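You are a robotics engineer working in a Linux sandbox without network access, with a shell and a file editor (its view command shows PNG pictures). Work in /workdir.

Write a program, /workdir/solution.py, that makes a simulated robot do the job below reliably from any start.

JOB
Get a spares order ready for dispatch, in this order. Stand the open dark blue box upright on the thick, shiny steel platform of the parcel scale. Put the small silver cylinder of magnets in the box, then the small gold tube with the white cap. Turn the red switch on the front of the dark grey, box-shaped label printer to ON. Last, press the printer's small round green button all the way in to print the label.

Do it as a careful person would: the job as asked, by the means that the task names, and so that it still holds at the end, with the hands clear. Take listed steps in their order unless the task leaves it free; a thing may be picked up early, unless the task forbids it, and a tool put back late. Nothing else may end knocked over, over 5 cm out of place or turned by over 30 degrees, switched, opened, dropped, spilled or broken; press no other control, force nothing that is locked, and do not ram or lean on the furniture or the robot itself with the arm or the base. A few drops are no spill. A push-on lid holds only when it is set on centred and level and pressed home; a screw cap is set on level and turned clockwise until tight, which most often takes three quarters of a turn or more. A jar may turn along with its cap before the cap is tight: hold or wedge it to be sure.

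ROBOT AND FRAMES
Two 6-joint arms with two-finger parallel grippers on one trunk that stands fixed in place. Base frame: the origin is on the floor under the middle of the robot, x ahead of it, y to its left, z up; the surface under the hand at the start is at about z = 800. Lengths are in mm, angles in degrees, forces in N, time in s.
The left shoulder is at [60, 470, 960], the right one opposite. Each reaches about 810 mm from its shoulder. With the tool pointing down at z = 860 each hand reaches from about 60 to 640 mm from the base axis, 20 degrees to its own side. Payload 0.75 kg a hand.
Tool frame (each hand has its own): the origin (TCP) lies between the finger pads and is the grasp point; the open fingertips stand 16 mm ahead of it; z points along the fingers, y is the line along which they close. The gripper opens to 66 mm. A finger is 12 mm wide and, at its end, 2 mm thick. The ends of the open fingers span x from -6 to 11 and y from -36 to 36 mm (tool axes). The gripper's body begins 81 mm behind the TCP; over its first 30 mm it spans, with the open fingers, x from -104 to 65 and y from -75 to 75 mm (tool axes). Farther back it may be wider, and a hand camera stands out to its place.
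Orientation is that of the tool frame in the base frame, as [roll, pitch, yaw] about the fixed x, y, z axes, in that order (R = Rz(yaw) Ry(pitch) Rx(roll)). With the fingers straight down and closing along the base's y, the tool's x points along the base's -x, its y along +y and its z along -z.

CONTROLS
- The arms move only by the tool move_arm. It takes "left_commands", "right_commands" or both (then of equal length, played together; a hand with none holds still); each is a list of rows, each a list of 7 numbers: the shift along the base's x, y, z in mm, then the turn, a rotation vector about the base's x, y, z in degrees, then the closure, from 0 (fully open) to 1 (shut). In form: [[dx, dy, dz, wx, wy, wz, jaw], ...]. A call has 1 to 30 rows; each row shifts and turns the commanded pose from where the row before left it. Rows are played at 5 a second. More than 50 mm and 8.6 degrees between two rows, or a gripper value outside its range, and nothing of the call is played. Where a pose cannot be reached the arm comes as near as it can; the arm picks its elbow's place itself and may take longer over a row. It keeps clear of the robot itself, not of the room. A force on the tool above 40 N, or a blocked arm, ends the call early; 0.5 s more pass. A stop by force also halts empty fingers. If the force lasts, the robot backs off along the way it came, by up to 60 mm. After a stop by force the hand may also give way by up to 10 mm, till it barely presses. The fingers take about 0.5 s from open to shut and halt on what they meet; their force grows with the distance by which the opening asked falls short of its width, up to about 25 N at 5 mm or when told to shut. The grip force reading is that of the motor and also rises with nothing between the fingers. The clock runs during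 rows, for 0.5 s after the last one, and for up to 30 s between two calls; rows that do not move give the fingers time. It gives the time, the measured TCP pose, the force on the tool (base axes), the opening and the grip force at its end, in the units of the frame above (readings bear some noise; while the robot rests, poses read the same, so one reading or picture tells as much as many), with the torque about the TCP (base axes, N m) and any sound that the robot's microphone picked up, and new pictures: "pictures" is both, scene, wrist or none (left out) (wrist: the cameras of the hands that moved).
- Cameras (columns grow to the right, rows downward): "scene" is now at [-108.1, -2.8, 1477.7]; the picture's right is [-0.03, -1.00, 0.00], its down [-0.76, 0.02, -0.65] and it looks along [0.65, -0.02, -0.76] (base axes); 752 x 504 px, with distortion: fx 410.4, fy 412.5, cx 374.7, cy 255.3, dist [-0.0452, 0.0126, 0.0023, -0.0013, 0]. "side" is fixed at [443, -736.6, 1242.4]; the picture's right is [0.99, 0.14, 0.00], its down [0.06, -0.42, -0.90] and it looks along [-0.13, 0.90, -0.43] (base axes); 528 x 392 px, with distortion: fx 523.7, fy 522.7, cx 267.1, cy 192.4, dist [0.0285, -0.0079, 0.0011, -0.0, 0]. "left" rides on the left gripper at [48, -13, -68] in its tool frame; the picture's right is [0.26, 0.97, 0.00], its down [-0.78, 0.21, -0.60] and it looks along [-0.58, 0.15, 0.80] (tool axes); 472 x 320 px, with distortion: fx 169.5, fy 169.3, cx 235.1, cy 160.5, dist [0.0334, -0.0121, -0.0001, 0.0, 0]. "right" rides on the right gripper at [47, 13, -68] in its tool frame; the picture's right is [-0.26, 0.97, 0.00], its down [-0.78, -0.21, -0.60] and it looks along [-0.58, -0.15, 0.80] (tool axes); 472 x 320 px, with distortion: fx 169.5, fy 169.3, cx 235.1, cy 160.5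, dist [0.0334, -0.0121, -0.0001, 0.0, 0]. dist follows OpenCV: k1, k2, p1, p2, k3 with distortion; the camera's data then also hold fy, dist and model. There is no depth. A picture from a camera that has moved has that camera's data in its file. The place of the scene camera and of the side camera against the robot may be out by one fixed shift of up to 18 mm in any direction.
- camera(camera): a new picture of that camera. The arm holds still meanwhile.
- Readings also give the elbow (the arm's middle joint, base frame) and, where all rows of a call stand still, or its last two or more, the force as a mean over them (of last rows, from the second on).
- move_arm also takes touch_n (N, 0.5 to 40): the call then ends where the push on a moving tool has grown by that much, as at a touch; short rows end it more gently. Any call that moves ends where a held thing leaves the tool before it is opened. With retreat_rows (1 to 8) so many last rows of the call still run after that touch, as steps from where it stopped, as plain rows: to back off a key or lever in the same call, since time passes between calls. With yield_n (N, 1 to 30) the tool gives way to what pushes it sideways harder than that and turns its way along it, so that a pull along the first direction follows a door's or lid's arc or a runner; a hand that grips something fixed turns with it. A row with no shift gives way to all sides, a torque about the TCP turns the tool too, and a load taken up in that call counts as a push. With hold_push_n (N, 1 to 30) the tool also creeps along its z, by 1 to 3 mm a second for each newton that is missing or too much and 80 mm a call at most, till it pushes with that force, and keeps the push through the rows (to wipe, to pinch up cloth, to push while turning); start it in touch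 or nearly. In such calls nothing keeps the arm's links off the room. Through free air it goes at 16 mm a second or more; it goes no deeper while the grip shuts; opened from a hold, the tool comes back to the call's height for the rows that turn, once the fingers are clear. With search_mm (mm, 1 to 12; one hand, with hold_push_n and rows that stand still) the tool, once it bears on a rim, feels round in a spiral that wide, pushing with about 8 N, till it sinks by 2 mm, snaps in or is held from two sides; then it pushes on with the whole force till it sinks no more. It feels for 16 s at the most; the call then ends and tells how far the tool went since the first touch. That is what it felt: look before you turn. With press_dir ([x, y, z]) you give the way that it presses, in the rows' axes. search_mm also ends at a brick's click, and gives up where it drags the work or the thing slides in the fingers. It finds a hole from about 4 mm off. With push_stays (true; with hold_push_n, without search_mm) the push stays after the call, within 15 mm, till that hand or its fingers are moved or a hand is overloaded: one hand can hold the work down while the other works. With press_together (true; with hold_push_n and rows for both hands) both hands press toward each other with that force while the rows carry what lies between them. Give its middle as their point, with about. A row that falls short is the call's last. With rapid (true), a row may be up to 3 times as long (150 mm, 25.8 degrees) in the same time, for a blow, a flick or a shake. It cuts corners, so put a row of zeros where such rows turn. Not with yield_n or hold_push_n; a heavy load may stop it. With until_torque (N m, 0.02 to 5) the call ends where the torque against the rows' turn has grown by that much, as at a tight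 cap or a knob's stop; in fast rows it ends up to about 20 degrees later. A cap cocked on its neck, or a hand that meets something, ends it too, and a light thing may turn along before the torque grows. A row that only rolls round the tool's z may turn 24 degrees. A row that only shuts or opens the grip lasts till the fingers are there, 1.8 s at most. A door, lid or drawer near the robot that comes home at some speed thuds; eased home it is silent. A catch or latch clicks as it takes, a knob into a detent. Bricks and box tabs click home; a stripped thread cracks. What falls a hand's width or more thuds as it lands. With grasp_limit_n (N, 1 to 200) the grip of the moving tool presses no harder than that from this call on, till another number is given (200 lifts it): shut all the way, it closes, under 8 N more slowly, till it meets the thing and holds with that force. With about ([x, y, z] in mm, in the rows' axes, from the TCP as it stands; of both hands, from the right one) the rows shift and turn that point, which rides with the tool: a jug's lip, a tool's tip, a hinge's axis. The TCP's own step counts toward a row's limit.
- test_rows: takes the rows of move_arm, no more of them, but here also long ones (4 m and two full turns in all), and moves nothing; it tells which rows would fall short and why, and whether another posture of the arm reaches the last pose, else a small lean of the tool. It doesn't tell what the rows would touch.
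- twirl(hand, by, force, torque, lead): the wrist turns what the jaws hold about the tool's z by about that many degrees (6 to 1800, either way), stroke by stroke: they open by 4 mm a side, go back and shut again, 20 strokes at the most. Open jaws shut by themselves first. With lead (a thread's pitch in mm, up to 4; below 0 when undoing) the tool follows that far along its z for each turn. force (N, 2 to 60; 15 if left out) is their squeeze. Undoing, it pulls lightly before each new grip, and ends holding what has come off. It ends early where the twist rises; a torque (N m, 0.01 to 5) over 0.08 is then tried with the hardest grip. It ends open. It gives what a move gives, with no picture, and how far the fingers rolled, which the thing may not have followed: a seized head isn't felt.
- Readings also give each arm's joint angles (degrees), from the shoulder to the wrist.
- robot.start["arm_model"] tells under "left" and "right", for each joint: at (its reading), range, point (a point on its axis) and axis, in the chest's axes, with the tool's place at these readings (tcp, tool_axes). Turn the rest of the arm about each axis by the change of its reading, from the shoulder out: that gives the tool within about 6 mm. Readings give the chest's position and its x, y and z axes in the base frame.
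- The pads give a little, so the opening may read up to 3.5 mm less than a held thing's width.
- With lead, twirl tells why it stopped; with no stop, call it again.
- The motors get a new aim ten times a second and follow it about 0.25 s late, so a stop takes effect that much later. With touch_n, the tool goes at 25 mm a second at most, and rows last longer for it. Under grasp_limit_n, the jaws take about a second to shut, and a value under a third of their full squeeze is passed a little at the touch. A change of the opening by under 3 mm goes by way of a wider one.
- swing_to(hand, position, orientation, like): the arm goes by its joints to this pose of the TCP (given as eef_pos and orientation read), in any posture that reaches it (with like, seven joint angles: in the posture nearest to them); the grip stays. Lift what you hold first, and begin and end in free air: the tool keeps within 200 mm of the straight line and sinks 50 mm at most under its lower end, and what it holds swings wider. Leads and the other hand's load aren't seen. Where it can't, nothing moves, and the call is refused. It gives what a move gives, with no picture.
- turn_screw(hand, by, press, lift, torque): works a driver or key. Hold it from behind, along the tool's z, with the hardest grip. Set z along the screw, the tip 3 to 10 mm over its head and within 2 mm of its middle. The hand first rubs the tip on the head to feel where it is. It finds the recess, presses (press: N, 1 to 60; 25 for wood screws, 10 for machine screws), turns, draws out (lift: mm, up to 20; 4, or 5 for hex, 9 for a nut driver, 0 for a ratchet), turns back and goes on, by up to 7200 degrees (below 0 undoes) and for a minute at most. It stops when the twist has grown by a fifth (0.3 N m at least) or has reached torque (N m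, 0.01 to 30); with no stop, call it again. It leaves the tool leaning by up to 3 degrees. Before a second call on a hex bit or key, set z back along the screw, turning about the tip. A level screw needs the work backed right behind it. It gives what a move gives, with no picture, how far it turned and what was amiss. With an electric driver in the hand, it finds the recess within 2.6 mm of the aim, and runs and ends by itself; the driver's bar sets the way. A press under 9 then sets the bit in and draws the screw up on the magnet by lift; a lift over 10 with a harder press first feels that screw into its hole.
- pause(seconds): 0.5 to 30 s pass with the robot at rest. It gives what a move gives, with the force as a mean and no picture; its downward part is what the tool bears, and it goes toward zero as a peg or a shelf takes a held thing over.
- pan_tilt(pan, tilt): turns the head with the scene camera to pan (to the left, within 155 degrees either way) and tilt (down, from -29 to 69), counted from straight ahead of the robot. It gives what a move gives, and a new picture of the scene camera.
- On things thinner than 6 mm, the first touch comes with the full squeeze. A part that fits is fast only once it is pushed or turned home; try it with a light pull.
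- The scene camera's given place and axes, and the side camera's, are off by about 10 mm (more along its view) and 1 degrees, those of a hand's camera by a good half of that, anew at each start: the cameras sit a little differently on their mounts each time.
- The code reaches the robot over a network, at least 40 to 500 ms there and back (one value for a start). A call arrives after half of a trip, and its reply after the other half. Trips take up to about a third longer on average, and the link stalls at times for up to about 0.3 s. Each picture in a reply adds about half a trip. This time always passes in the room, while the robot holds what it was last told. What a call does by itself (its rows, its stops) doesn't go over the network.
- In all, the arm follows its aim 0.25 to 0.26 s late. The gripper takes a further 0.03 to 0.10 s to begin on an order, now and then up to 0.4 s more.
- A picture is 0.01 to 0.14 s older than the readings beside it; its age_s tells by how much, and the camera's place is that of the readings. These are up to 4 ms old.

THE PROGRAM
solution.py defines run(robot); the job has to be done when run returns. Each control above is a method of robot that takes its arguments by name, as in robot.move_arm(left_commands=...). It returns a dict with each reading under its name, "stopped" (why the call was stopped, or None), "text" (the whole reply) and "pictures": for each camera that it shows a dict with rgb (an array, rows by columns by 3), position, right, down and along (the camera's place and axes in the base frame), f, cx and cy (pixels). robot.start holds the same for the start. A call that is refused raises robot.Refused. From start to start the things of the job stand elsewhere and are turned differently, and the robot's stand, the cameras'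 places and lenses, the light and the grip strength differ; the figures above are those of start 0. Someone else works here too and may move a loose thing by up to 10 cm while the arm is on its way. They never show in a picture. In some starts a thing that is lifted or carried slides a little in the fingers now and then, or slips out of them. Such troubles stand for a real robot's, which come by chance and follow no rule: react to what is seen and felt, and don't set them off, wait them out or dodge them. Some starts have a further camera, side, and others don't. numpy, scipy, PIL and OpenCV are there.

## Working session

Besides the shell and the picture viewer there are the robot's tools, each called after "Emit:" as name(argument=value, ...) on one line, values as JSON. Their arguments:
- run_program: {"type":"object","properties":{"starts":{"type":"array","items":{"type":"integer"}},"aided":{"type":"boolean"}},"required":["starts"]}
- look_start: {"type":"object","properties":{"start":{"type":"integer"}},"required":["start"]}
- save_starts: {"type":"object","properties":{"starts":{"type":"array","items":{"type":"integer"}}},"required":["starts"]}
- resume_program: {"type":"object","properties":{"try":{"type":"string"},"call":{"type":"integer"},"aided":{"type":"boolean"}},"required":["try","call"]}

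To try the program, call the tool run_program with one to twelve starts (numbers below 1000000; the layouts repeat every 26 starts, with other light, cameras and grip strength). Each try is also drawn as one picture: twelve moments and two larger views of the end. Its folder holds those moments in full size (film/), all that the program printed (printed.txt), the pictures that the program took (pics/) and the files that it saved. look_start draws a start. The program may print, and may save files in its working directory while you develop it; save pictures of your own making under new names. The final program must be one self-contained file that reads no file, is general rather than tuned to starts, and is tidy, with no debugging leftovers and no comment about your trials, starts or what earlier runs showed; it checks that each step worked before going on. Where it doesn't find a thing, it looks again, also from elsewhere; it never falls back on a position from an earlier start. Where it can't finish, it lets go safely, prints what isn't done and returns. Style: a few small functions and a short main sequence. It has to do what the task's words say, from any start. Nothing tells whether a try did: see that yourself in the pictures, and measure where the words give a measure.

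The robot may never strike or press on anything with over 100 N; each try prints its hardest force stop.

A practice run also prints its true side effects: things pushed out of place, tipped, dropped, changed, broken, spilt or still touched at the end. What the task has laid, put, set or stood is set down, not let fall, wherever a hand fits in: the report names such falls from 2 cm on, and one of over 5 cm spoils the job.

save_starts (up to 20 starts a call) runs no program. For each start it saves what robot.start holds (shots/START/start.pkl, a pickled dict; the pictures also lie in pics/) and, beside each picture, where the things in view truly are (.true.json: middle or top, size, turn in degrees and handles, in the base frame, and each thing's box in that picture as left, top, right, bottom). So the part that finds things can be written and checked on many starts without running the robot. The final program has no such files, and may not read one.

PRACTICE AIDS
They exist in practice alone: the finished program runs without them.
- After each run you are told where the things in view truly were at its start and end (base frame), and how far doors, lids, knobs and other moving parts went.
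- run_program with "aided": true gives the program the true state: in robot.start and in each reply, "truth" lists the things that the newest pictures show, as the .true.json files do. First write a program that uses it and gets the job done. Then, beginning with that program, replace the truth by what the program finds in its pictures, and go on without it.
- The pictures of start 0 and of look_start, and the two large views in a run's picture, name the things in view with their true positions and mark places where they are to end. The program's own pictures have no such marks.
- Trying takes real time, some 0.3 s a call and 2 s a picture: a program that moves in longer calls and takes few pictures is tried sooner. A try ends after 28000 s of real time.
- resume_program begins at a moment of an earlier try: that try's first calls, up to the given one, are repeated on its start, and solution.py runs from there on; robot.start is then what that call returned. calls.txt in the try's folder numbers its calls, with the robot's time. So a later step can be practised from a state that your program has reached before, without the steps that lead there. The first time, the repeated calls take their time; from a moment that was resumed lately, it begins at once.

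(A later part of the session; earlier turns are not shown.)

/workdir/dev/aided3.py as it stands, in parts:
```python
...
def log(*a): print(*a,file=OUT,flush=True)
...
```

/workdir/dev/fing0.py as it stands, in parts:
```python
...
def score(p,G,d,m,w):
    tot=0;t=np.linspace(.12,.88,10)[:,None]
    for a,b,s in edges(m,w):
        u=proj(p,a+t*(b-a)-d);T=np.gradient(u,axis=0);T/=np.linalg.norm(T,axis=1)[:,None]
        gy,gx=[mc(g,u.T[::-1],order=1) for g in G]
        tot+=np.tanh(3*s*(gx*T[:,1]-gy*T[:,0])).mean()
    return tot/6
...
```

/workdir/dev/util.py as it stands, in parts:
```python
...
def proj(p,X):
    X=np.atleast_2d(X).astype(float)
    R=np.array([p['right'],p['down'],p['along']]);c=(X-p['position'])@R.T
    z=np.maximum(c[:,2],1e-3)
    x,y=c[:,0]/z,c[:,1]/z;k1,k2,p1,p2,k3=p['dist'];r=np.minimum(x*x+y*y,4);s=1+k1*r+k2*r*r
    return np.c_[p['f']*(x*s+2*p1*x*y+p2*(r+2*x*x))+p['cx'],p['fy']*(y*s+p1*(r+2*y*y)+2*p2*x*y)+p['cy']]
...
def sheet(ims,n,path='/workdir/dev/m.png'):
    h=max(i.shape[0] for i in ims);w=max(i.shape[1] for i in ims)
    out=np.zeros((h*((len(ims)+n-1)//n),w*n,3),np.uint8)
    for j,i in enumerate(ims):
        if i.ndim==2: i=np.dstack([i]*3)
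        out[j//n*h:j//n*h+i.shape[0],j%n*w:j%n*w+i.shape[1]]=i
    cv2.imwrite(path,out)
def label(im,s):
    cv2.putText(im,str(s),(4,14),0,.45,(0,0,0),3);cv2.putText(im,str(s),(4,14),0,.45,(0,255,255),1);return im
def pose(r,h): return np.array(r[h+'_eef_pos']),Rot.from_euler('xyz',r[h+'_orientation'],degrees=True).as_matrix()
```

View /workdir/dev/m.png

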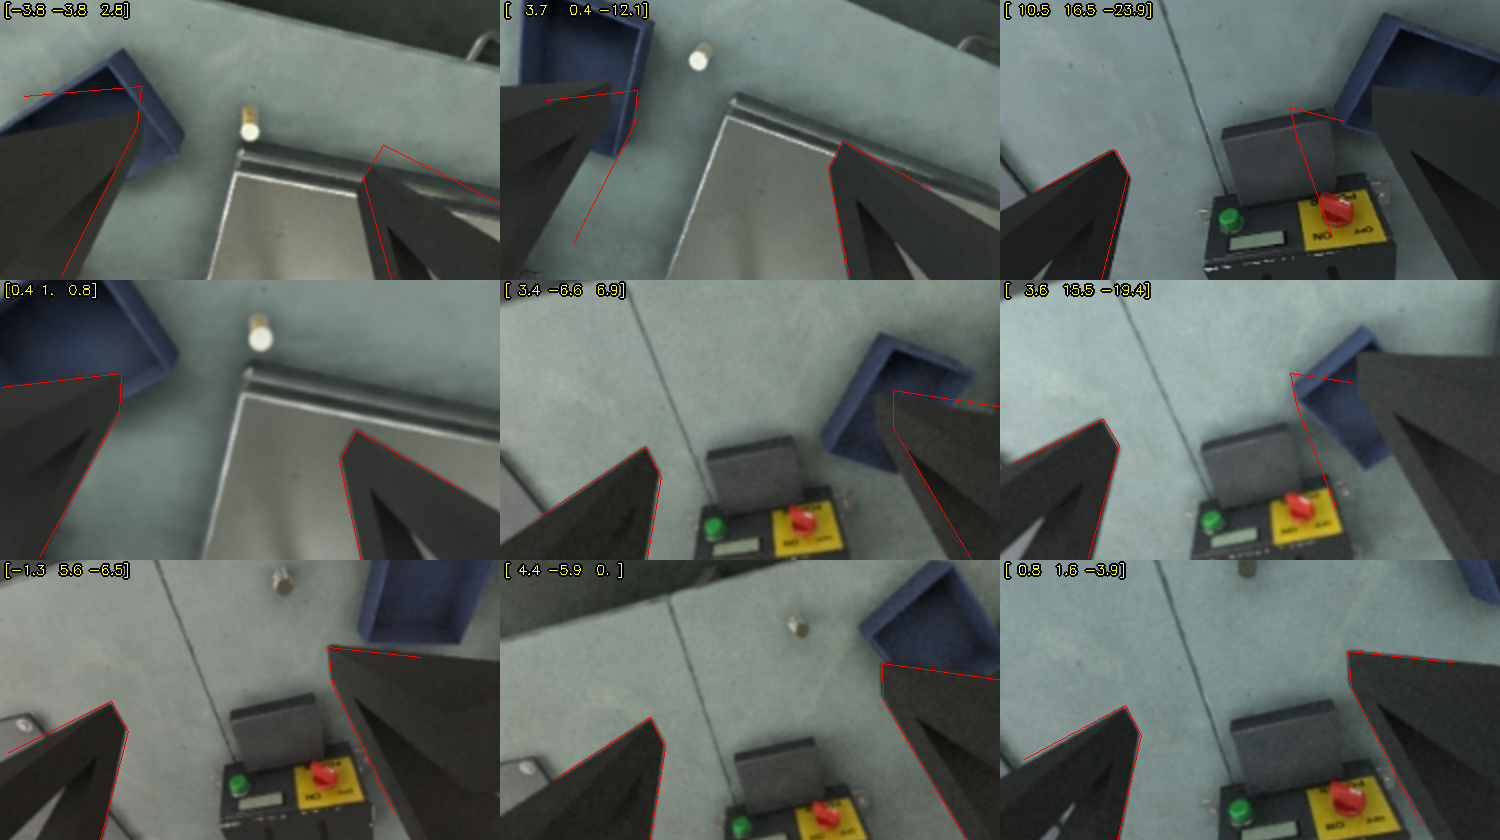

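```bash
cd /workdir/dev; ls ../runs/008_start1/pics | grep -c true; cat >> util.py <<'E'
def logs(pat='../runs/00[68]_*'):
    for d in sorted(glob.glob(pat)):
        try: yield d.split('/')[-1],pickle.load(open(d+'/log.pkl','rb'))
        except FileNotFoundError: pass
def gray(x,lo=-1,hi=1): return (np.clip((x-lo)/(hi-lo),0,1)*255).astype(np.uint8)
E
python3 - <<'E'
from util import *
ims=[]
for n,L in logs():
    if n[9:] not in('1','19','22','5'): continue
    p=[r for t,h,r in L if h=='scene'][3 if n[9:]=='19' else 0]['pictures']['scene']
    c=proj(p,[450,0,800])[0].astype(int);im=p['rgb'][c[1]-130:c[1]+110,c[0]-240:c[0]+240]
    l=np.log(cv2.GaussianBlur(im.astype(np.float32),(0,0),1)+8)
    ims+=[label(im[...,::-1].copy(),n),gray(l[...,0]-l[...,1],-.25,.15),gray(l[...,2]-l[...,1],-.3,.5)]
sheet(ims,3)
E
```

```text
0
```

View /workdir/dev/m.png

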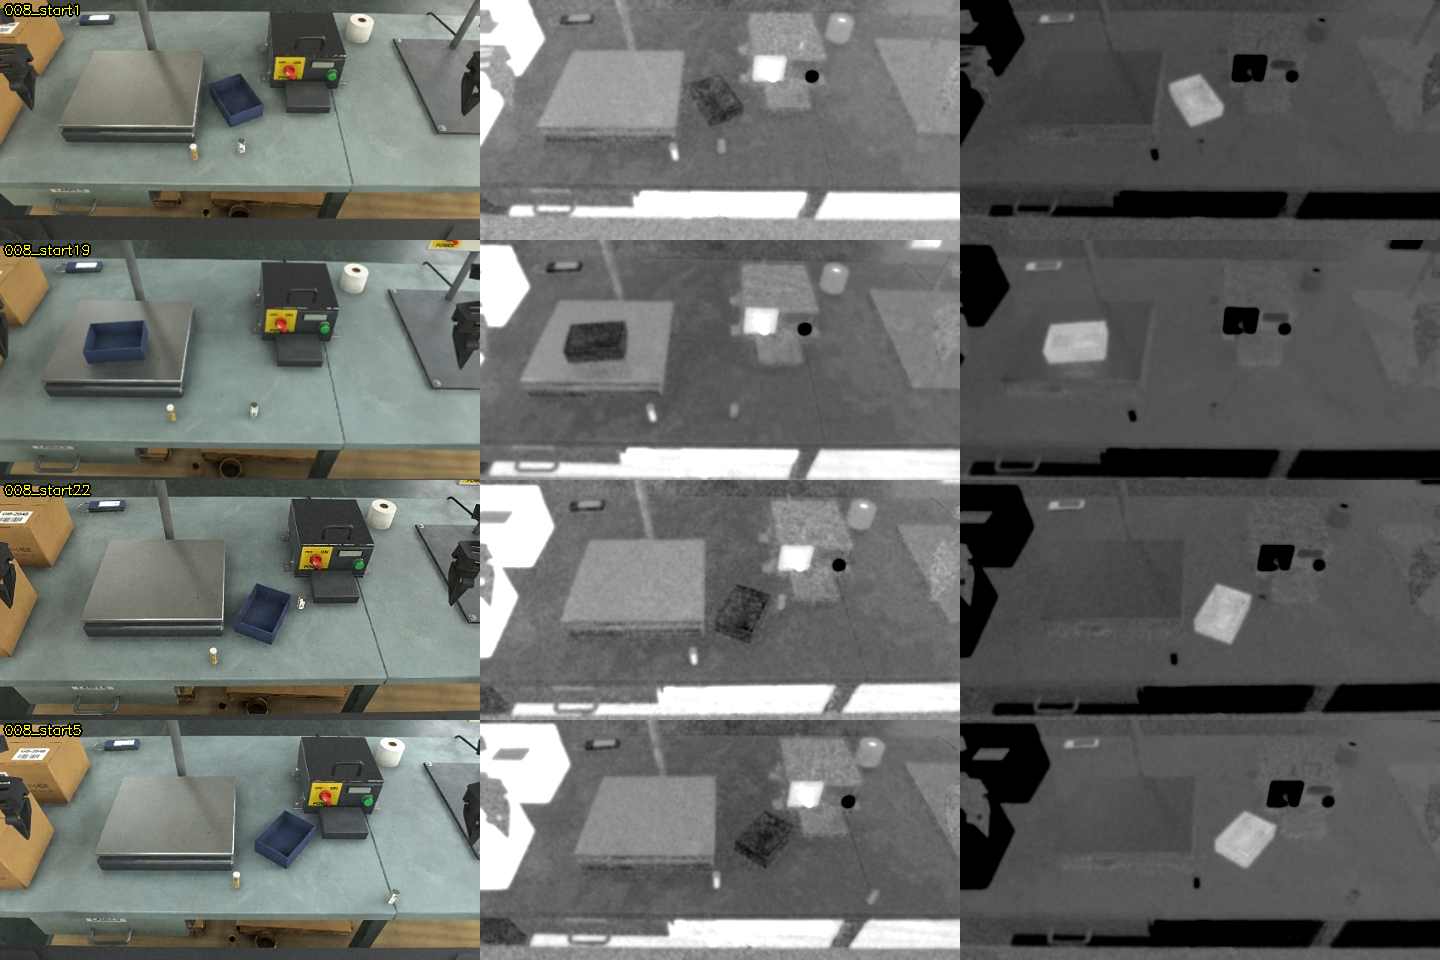

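```bash
cd /workdir/dev; grep -A3 "^   magnets" ../runs/008_start19/out.txt | cut -c1-100 | head; python3 - <<'E'
from util import *
ims=[]
for n,L in logs():
  for t,h,r in L:
    if t not in('magnets near','tube near') or (t=='tube near' and n[9:] not in('2','1','5')): continue
    p=r['pictures'][h];im=p['rgb'][45:175,170:300]
    l=np.log(cv2.GaussianBlur(im.astype(np.float32),(0,0),1)+8);w=l[...,0]-l[...,1]
    ims+=[label(im[...,::-1].copy(),n[9:]+h[0]),gray(w-np.median(w),-.15,.25)]
sheet([cv2.resize(i,None,fx=1.15,fy=1.15) for i in ims],10)
E
```

```text
   magnets [338.0, -8.0, 809.0] -163.0 90
GRASP magnets left (np.float64(9.981440051369674), array([338.,  -8., 816.]), -45, 0, np.float64(56.
left [338.  -8. 901.] [11.4] F [-12.9  21.6  -3.3] w 66.0
   magnets [338.0, -8.0, 809.0] -163.0 90
left [338.  -8. 858.] [2.5] F [-12.   21.8  -0.2] w 66.0
   magnets [338.0, -8.0, 809.0] -163.0 90
left grip 42 41.8 0.1 [-10.   18.4  -0.1] [336.6 -10.2 857.2]
left [338.  -8. 816.] [7.3, 1.0] F [ 2.5 -7.2  5.1] w 41.8
left grip 0 16.6 29.3 [-5.8  7.   4.1] [337.2  -7.  815.1]
--
```

View /workdir/dev/m.png

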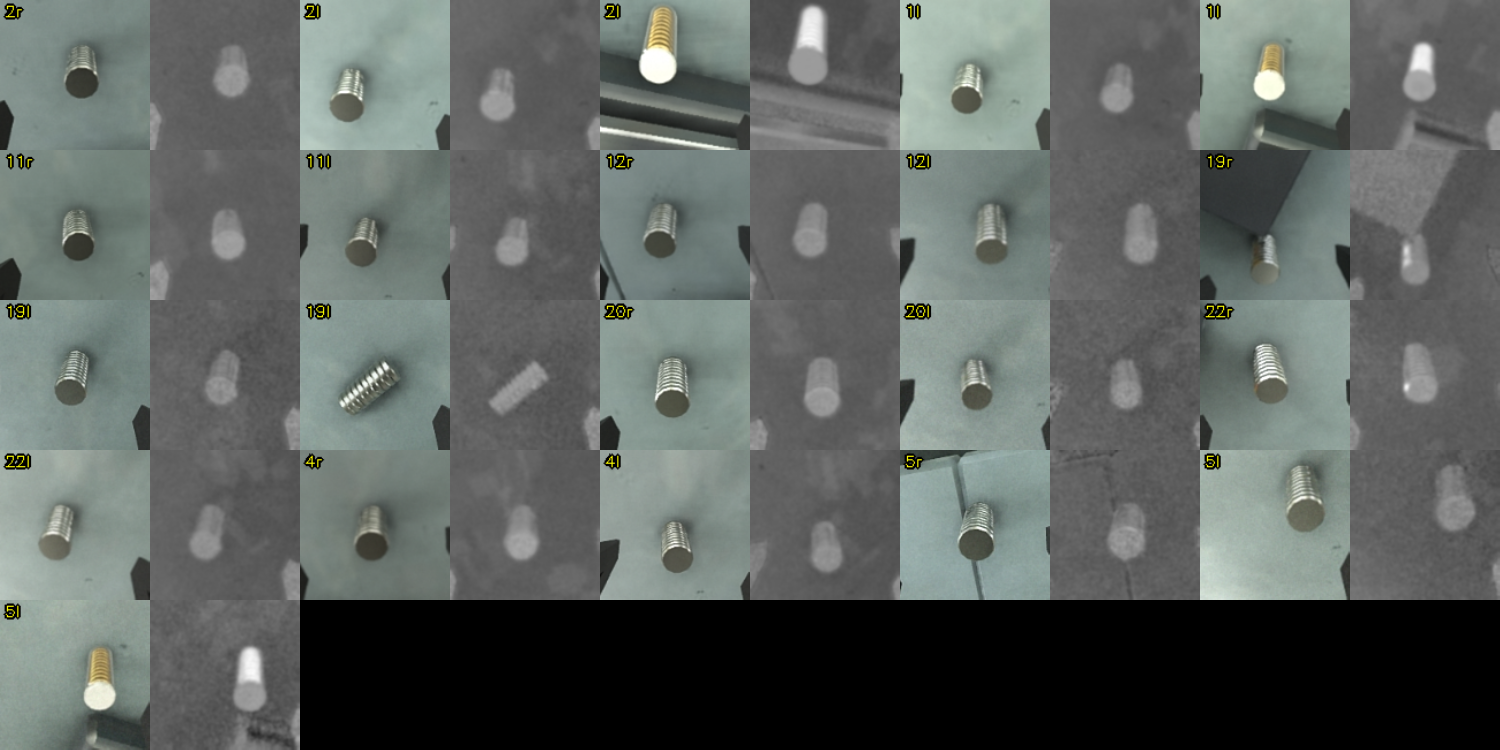

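```bash
cd /workdir/dev; cat > vis.py <<'E'
import itertools
from collections import namedtuple
import cv2
import numpy as np
from numpy.linalg import norm
from scipy.ndimage import map_coordinates
from scipy.spatial.transform import Rotation as Rot
UP=np.array([0,0,1.]);BENCH=800.
def turn(axes,a): return Rot.from_euler(axes,a,degrees=True)
def blur(im,s): return cv2.GaussianBlur(im,(0,0),s)
def ramp(x,lo,hi): return np.clip((x-lo)/(hi-lo),0,1)
class View:
    def __init__(s,pic,shift=0):
        s.pic=pic;s.pos=pic['position']+shift;s.axes=np.array([pic['right'],pic['down'],pic['along']])
        r,g,b=np.log(blur(pic['rgb'].astype(np.float32),.8)+8).transpose(2,0,1)
        s.light,s.red,s.blue=g,r-g,b-g
    def pixels(s,points):
        p=s.pic;c=(points-s.pos)@s.axes.T
        q=(c[...,0]+1j*c[...,1])/np.maximum(c[...,2],5);r2=np.minimum(abs(q)**2,3)
        q=q*(1+p['dist'][0]*r2+p['dist'][1]*r2**2)
        return p['cx']+p['f']*q.real+1j*(p['cy']+p['fy']*q.imag)
    def ray(s,px):
        p=s.pic;K=np.array([[p['f'],0,p['cx']],[0,p['fy'],p['cy']],[0,0,1]])
        return np.append(cv2.undistortPoints(np.array([[px.real,px.imag]],float),K,np.r_[p['dist'][:2],0,0]),1)@s.axes
    def at_height(s,px,z):
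        d=s.ray(px);return s.pos+d*(z-s.pos[2])/d[2]
def sample(im,px): return map_coordinates(im,[px.imag,px.real],order=1,cval=np.nan)
def outline(px,n=48):
    hull=px[cv2.convexHull(np.float32([px.real,px.imag]).T,returnPoints=False)[:,0]]
    hull=np.append(hull,hull[0]);way=np.append(0,np.cumsum(abs(np.diff(hull))))
    return np.interp(np.arange(n+1)*way[-1]/n,way,hull)
def contrast(cue,px,depths):
    o=np.array([outline(p) for p in px]);mid=(o[:,1:]+o[:,:-1])/2;step=np.diff(o)
    inward=np.multiply.outer(depths,1j*step/(abs(step)+1e-9))
    return np.nan_to_num(sample(cue,mid+inward)-sample(cue,mid-inward)).mean(axis=(0,2))
def maximise(score,spread,rounds=18,n=120,pull=.004):
    rng=np.random.default_rng(0);k=len(spread);mean,cov=np.zeros(k),np.eye(k)
    for i in range(rounds):
        x=rng.multivariate_normal(mean,cov,n*(4 if i==0 else 1));s=score(x*spread)-pull*(x**2).sum(1)
        best=x[np.argsort(-s)[:n//7]]
        cov=.3*cov+.7*np.cov(best.T)+.3*np.outer(*[best.mean(0)-mean]*2);mean=best.mean(0)
    return mean*spread,s.max()
E
cat > fing1.py <<'E'
from util import *
from vis import *
from scipy.optimize import minimize
def fingers(m,w,D=40):
    x0,x1,a0,a1,ay,t,ai=m
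    return np.array([[(x,s*(w/2+y),16-d) for d in(0,D) for x in(x0-a0*d,x1+a1*d) for y in(ai*d,t+ay*d)] for s in(1,-1)])
def sc(e,m,d,depths=(1.5,4)):
    v,cue,q,Q,w=e
    return np.mean([contrast(cue,v.pixels(q+(f-d[:,None])@Q.T),depths) for f in fingers(m,w)],0)
m=np.array([-5,6.5,.32,.3,.3,1,0.03]);D=[]
for n,L in logs():
    for h in('left','right'):
        E=[]
        for w in(66,42,30):
            rs=[r for t,s,r in L if s==h and abs(r[h+'_width']-w)<.6]
            if not rs: continue
            vs=[View(r['pictures'][h]) for r in rs];g=np.max([np.exp(v.light) for v in vs],0)
            E.append((vs[0],1-ramp(g,30,150),*pose(rs[0],h),rs[0][h+'_width']))
        D.append([E,None,n+h])
for it in range(3):
    for e in D: e[1],s=maximise(lambda d:sc(e[0][0],m,d,(1.5,4,9) if it==0 else (1.5,4)),np.array([5,5,6.]),pull=0.001)
    m=minimize(lambda m:-np.mean([sc(x,m,e[1][None])[0] for e in D for x in e[0]]),m,method='Powell',options=dict(maxiter=2)).x
    ds=np.array([e[1] for e in D]);print(np.round(m,3).tolist(),ds.mean(0),ds.std(0))
ims=[]
for e in D:
    print(e[2],e[1],[np.round(maximise(lambda d:sc(x,m,d+e[1]),np.array([2,2,2.]),pull=0)[0],1) for x in e[0]])
for e in D[:3]:
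  for v,cue,q,Q,w in e[0][:2]:
    im=cv2.resize(np.dstack([gray(-cue,-1.3,0)]*3),None,fx=2,fy=2)
    for f in fingers(m,w):
        o=outline(v.pixels(q+(f-e[1])@Q.T),200)*2+.5+.5j;cv2.polylines(im,[np.int32(np.c_[o.real,o.imag].round())],True,(0,0,255))
    ims.append(im[140:420,230:730])
sheet(ims,3)
E
time python3 fing1.py | sed 's/array//g; s/  */ /g'
```

```text
[-4.926, 6.57, 0.306, 0.29, 0.297, 1.792, 0.047] [-6. -0.7 12.7] [3.4 3. 2.7]
[-5.045, 6.612, 0.3, 0.283, 0.299, 2.357, 0.061] [-4.8 -0.7 9.4] [3.8 3.3 4.5]
[-5.142, 6.615, 0.3, 0.277, 0.303, 2.763, 0.076] [-4.3 -0.8 8.1] [3.9 3.3 4.6]
006_start2left [-7. 2.1 12.1] [([ 0.4, -0.2, -1.2]), ([0.7, 2. , 1.6]), ([ 3.2, 2.6, -5.1])]
006_start2right [-10.4 -2.3 9.9] [([ 0.3, 0.2, -1.6]), ([ 0.4, -0.5, -1.4])]
008_start1left [-6.2 0.1 8.8] [([ 0.2, -0.1, -0.5]), ([-0.8, 2.2, -1.6]), ([-6.9, 2.3, 15. ])]
008_start1right [1.1 1.3 4.3] [([ 0.4, 0.1, -0.9])]
008_start11left [-7. -1.2 10.3] [([ 0.3, -0.1, -1. ]), ([-0.4, 2. , -1.2]), ([ 1.4, -1. , -8. ])]
008_start11right [-6. -4.5 7.2] [([ 0.2, 0. , -0.9]), ([ 0.3, -1.1, 1.9])]
008_start12left [-3.8 -5.8 14.4] [([ 0.4, -0.2, -1.1]), ([-0.2, 1.5, -0.6]), ([-3.6, 2.3, 6.3])]
008_start12right [-5.6 2.1 5.5] [([ 0.3, 0.3, -1. ]), ([ 0.4, -1.4, 1.4])]
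008_start19left [-5.8 1.5 6.8] [([ 0.4, -0. , -1.3]), ([-0.8, 0.7, -0.9]), ([ 1.5, 1.6, -7.7])]
008_start19right [4.6 3.5 3.3] [([ 0.3, 0. , -0.4]), ([ 0.9, -1. , 0.4])]
008_start20left [-2.5 -4.3 6.7] [([ 0.2, -0.2, -0.6]), ([-2.3, 1. , -2.4]), ([-3. , 2.2, 5.7])]
008_start20right [-3.7 -5.6 14. ] [([ 0.2, 0.2, -0.8]), ([ 0.3, -0.3, -1.5])]
008_start22left [-6.5 3.7 7.5] [([ 0.4, -0.1, -1.4]), ([0.2, 1.8, 0.3])]
008_start22right [-4.4 0.9 9.4] [([ 0.7, 0.4, -2.1]), ([ 0.4, -1.3, -1.1])]
008_start4left [ 1.6 -6.1 6.4] [([ 0.2, -0.1, -0.5]), ([-0.5, 1.1, 0.1]), ([-3.7, 1.5, 2.7])]
008_start4right [-6.1 0.8 12.1] [([ 0.4, 0.1, -1.4]), ([ 0.7, -1. , -1.6])]
008_start5left [-10.8 3.2 13.3] [([ 0.3, -0.1, -1.3]), ([-1.6, -0.8, 0.5]), ([-2.5, 0.6, 1.8])]
008_start5right [ 0.3 -3.2 -5.7] [([ 0.3, 0. , -0.6]), ([-3.9, 3.1, 9.5])]
real	0m16.780s
user	0m16.668s
sys	0m0.241s
```

View /workdir/dev/m.png

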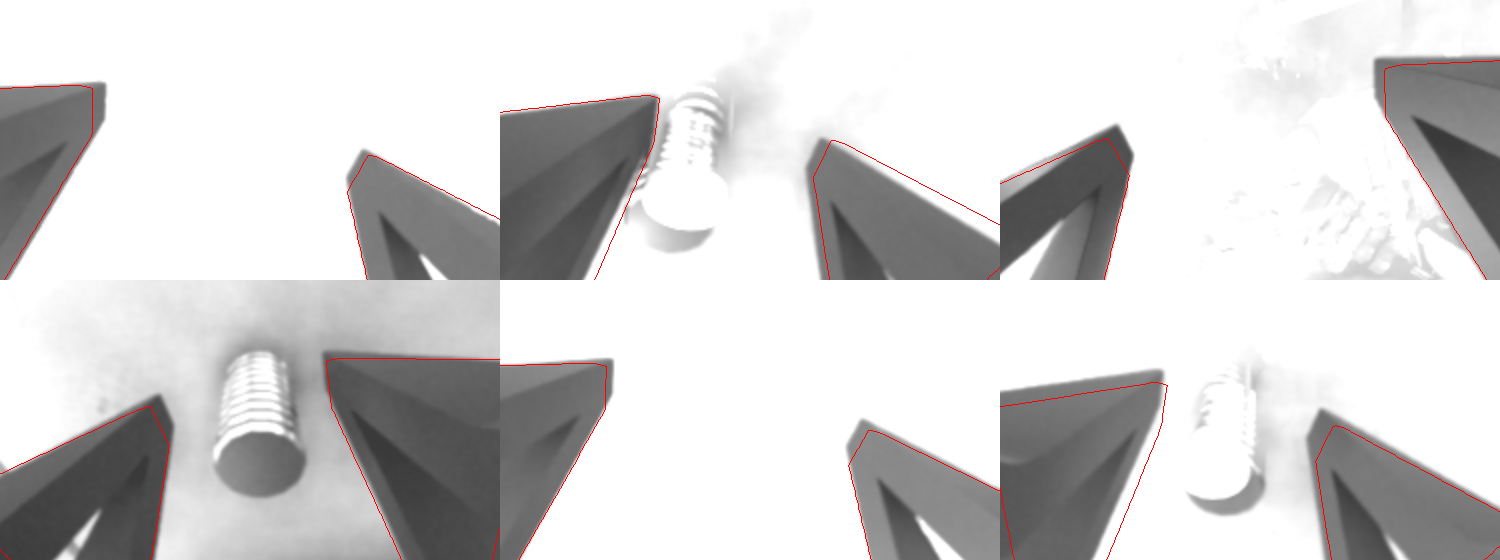

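```bash
cd /workdir; ls; ls dev runs; cat dev/util.py; echo ------; cat dev/vis.py; echo ------; cat dev/fing0.py; echo -----; cat dev/fing1.py
```

```text
dev
pics
runs
shots
solution.py
start0
dev:
aided1.py
aided2.py
aided3.py
fing0.py
fing1.py
kin.py
m.png
m2.png
summ.py
util.py
vis.py

runs:
003_start0
004_start0
005_start0
006_start2
007_start2
008_start1
008_start11
008_start12
008_start19
008_start20
008_start22
008_start4
008_start5
import numpy as np,cv2,pickle,json,glob
from scipy.spatial.transform import Rotation as Rot
np.set_printoptions(precision=1,suppress=True,linewidth=200)
def proj(p,X):
    X=np.atleast_2d(X).astype(float)
    R=np.array([p['right'],p['down'],p['along']]);c=(X-p['position'])@R.T
    z=np.maximum(c[:,2],1e-3)
    x,y=c[:,0]/z,c[:,1]/z;k1,k2,p1,p2,k3=p['dist'];r=np.minimum(x*x+y*y,4);s=1+k1*r+k2*r*r
    return np.c_[p['f']*(x*s+2*p1*x*y+p2*(r+2*x*x))+p['cx'],p['fy']*(y*s+p1*(r+2*y*y)+2*p2*x*y)+p['cy']]
def wire(t):
    n=t['name'];out=[]
    a=np.linspace(0,2*np.pi,24)
    if n in('box base',):
        c=np.array(t['centre']);R=Rot.from_euler('z',t['yaw'],degrees=True).as_matrix()
        for z in t['foot_top_z']:
            out.append(np.array([[70,50,0],[70,-50,0],[-70,-50,0],[-70,50,0],[70,50,0]])@R.T+[c[0],c[1],z])
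    if n in('magnet stack','eyelet refill tube'):
        c=t['centre'];r=t['size'][0]/2
        for z in t['foot_top_z']: out.append(np.c_[c[0]+r*np.cos(a),c[1]+r*np.sin(a),z+0*a])
    if n=='parcel scale platform':
        out.append(np.array([[140,160,0],[140,-160,0],[-140,-160,0],[-140,160,0],[140,160,0]])+t['top'])
    if n in('label printer power switch','label printer print button'):
        c=t['handles'][0];out.append(np.c_[c[0]+0*a,c[1]+10*np.cos(a),c[2]+10*np.sin(a)])
    return out
def overlay(p,truth,k=1):
    im=cv2.resize(p['rgb'][...,::-1].copy(),None,fx=k,fy=k,interpolation=cv2.INTER_CUBIC)
    for t in truth:
        for w in wire(t):
            if ((w-p['position'])@p['along']).min()<5: continue
            cv2.polylines(im,[np.round(((proj(p,w)+.5)*k-.5)*16).astype(np.int32)],False,(0,0,255),1,cv2.LINE_AA,4)
    return im
def sheet(ims,n,path='/workdir/dev/m.png'):
    h=max(i.shape[0] for i in ims);w=max(i.shape[1] for i in ims)
    out=np.zeros((h*((len(ims)+n-1)//n),w*n,3),np.uint8)
    for j,i in enumerate(ims):
        if i.ndim==2: i=np.dstack([i]*3)
        out[j//n*h:j//n*h+i.shape[0],j%n*w:j%n*w+i.shape[1]]=i
    cv2.imwrite(path,out)
def label(im,s):
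    cv2.putText(im,str(s),(4,14),0,.45,(0,0,0),3);cv2.putText(im,str(s),(4,14),0,.45,(0,255,255),1);return im
def pose(r,h): return np.array(r[h+'_eef_pos']),Rot.from_euler('xyz',r[h+'_orientation'],degrees=True).as_matrix()
def logs(pat='../runs/00[68]_*'):
    for d in sorted(glob.glob(pat)):
        try: yield d.split('/')[-1],pickle.load(open(d+'/log.pkl','rb'))
        except FileNotFoundError: pass
def gray(x,lo=-1,hi=1): return (np.clip((x-lo)/(hi-lo),0,1)*255).astype(np.uint8)
------
import itertools
from collections import namedtuple
import cv2
import numpy as np
from numpy.linalg import norm
from scipy.ndimage import map_coordinates
from scipy.spatial.transform import Rotation as Rot
UP=np.array([0,0,1.]);BENCH=800.
def turn(axes,a): return Rot.from_euler(axes,a,degrees=True)
def blur(im,s): return cv2.GaussianBlur(im,(0,0),s)
def ramp(x,lo,hi): return np.clip((x-lo)/(hi-lo),0,1)
class View:
    def __init__(s,pic,shift=0):
        s.pic=pic;s.pos=pic['position']+shift;s.axes=np.array([pic['right'],pic['down'],pic['along']])
        r,g,b=np.log(blur(pic['rgb'].astype(np.float32),.8)+8).transpose(2,0,1)
        s.light,s.red,s.blue=g,r-g,b-g
    def pixels(s,points):
        p=s.pic;c=(points-s.pos)@s.axes.T
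        q=(c[...,0]+1j*c[...,1])/np.maximum(c[...,2],5);r2=np.minimum(abs(q)**2,3)
        q=q*(1+p['dist'][0]*r2+p['dist'][1]*r2**2)
        return p['cx']+p['f']*q.real+1j*(p['cy']+p['fy']*q.imag)
    def ray(s,px):
        p=s.pic;K=np.array([[p['f'],0,p['cx']],[0,p['fy'],p['cy']],[0,0,1]])
        return np.append(cv2.undistortPoints(np.array([[px.real,px.imag]],float),K,np.r_[p['dist'][:2],0,0]),1)@s.axes
    def at_height(s,px,z):
        d=s.ray(px);return s.pos+d*(z-s.pos[2])/d[2]
def sample(im,px): return map_coordinates(im,[px.imag,px.real],order=1,cval=np.nan)
def outline(px,n=48):
    hull=px[cv2.convexHull(np.float32([px.real,px.imag]).T,returnPoints=False)[:,0]]
    hull=np.append(hull,hull[0]);way=np.append(0,np.cumsum(abs(np.diff(hull))))
    return np.interp(np.arange(n+1)*way[-1]/n,way,hull)
def contrast(cue,px,depths):
    o=np.array([outline(p) for p in px]);mid=(o[:,1:]+o[:,:-1])/2;step=np.diff(o)
    inward=np.multiply.outer(depths,1j*step/(abs(step)+1e-9))
    return np.nan_to_num(sample(cue,mid+inward)-sample(cue,mid-inward)).mean(axis=(0,2))
def maximise(score,spread,rounds=18,n=120,pull=.004):
    rng=np.random.default_rng(0);k=len(spread);mean,cov=np.zeros(k),np.eye(k)
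    for i in range(rounds):
        x=rng.multivariate_normal(mean,cov,n*(4 if i==0 else 1));s=score(x*spread)-pull*(x**2).sum(1)
        best=x[np.argsort(-s)[:n//7]]
        cov=.3*cov+.7*np.cov(best.T)+.3*np.outer(*[best.mean(0)-mean]*2);mean=best.mean(0)
    return mean*spread,s.max()
------
# measure the finger edge lines in all start pictures
from util import *
from scipy.ndimage import map_coordinates as mc
from scipy.optimize import minimize
def mount(s,h):
    q,Q=pose(s,h);p=dict(s['pictures'][h]);p['position']=Q.T@(p['position']-q)
    for k in('right','down','along'): p[k]=Q.T@p[k]
    return p
def edges(m,w):
    # per finger: tip edge, inner -x edge, +x edge
    out=[]
    for s in(1,-1):
        A=np.array([m[0],s*(w/2+m[6]),16]);B=np.array([m[1],s*(w/2+m[6]),16])
        out+=[(A,B,s),(A+[-m[2]*40,s*m[5]*40,-40],A,s),(B,B+[m[3]*30,s*m[4]*30,-30],s)]
    return out
def maps(p,sig):
    g=np.log(cv2.GaussianBlur(p['rgb'].mean(2),(0,0),.7)+40)
    g=cv2.GaussianBlur(np.minimum(p['rgb'].mean(2),150)/100,(0,0),sig);return np.gradient(g)
def score(p,G,d,m,w):
    tot=0;t=np.linspace(.12,.88,10)[:,None]
    for a,b,s in edges(m,w):
        u=proj(p,a+t*(b-a)-d);T=np.gradient(u,axis=0);T/=np.linalg.norm(T,axis=1)[:,None]
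        gy,gx=[mc(g,u.T[::-1],order=1) for g in G]
        tot+=np.tanh(3*s*(gx*T[:,1]-gy*T[:,0])).mean()
    return tot/6
if __name__=='__main__':
  m=np.array([-5,6,.42,.35,.35,0,0.])
  D=[]
  for i in range(40):
    s=pickle.load(open(f'../shots/{i}/start.pkl','rb'))
    for h in('left','right'):
        p=mount(s,h);D.append([p,maps(p,3),maps(p,1),None,s[h+'_width']])
  rng=np.random.default_rng(0)
  print(np.mean([score(e[0],e[1],np.zeros(3),m,66) for e in D]))
  for e in D:
    c=rng.normal(size=(250,3))*5;d=c[np.argmax([score(e[0],e[1],x,m,e[4]) for x in c])]
    e[3]=minimize(lambda x:-score(e[0],e[1],x,m,e[4]),d,method='Nelder-Mead',options=dict(xatol=.05,fatol=1e-3)).x
  for it in range(4):
    k=1 if it<1 else 2
    m=minimize(lambda m:-np.mean([score(e[0],e[k],e[3],m,e[4]) for e in D]),m,method='L-BFGS-B',options=dict(maxiter=12,eps=1e-3)).x
    for e in D: e[3]=minimize(lambda x:-score(e[0],e[2],x,m,e[4]),e[3],method='Nelder-Mead',options=dict(xatol=.05,fatol=1e-3)).x
    ds=np.array([e[3] for e in D]);print(np.round(m,3).tolist(),np.mean([score(e[0],e[2],e[3],m,e[4]) for e in D]),ds[::2].mean(0),ds[1::2].mean(0),ds.std(0))
  ims=[]
  for e in sorted(D,key=lambda e:score(e[0],e[2],e[3],m,e[4]))[::9]:
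    im=cv2.resize(e[0]['rgb'][...,::-1],None,fx=2,fy=2)
    for a,b,s in edges(m,e[4]): cv2.polylines(im,[np.round(proj(e[0],np.array([a,b])-e[3])*2+.5).astype(np.int32)],False,(0,0,255))
    ims.append(label(im[140:420,230:730].copy(),e[3]))
  sheet(ims,3)
-----
from util import *
from vis import *
from scipy.optimize import minimize
def fingers(m,w,D=40):
    x0,x1,a0,a1,ay,t,ai=m
    return np.array([[(x,s*(w/2+y),16-d) for d in(0,D) for x in(x0-a0*d,x1+a1*d) for y in(ai*d,t+ay*d)] for s in(1,-1)])
def sc(e,m,d,depths=(1.5,4)):
    v,cue,q,Q,w=e
    return np.mean([contrast(cue,v.pixels(q+(f-d[:,None])@Q.T),depths) for f in fingers(m,w)],0)
m=np.array([-5,6.5,.32,.3,.3,1,0.03]);D=[]
for n,L in logs():
    for h in('left','right'):
        E=[]
        for w in(66,42,30):
            rs=[r for t,s,r in L if s==h and abs(r[h+'_width']-w)<.6]
            if not rs: continue
            vs=[View(r['pictures'][h]) for r in rs];g=np.max([np.exp(v.light) for v in vs],0)
            E.append((vs[0],1-ramp(g,30,150),*pose(rs[0],h),rs[0][h+'_width']))
        D.append([E,None,n+h])
for it in range(3):
    for e in D: e[1],s=maximise(lambda d:sc(e[0][0],m,d,(1.5,4,9) if it==0 else (1.5,4)),np.array([5,5,6.]),pull=0.001)
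    m=minimize(lambda m:-np.mean([sc(x,m,e[1][None])[0] for e in D for x in e[0]]),m,method='Powell',options=dict(maxiter=2)).x
    ds=np.array([e[1] for e in D]);print(np.round(m,3).tolist(),ds.mean(0),ds.std(0))
ims=[]
for e in D:
    print(e[2],e[1],[np.round(maximise(lambda d:sc(x,m,d+e[1]),np.array([2,2,2.]),pull=0)[0],1) for x in e[0]])
for e in D[:3]:
  for v,cue,q,Q,w in e[0][:2]:
    im=cv2.resize(np.dstack([gray(-cue,-1.3,0)]*3),None,fx=2,fy=2)
    for f in fingers(m,w):
        o=outline(v.pixels(q+(f-e[1])@Q.T),200)*2+.5+.5j;cv2.polylines(im,[np.int32(np.c_[o.real,o.imag].round())],True,(0,0,255))
    ims.append(im[140:420,230:730])
sheet(ims,3)
```

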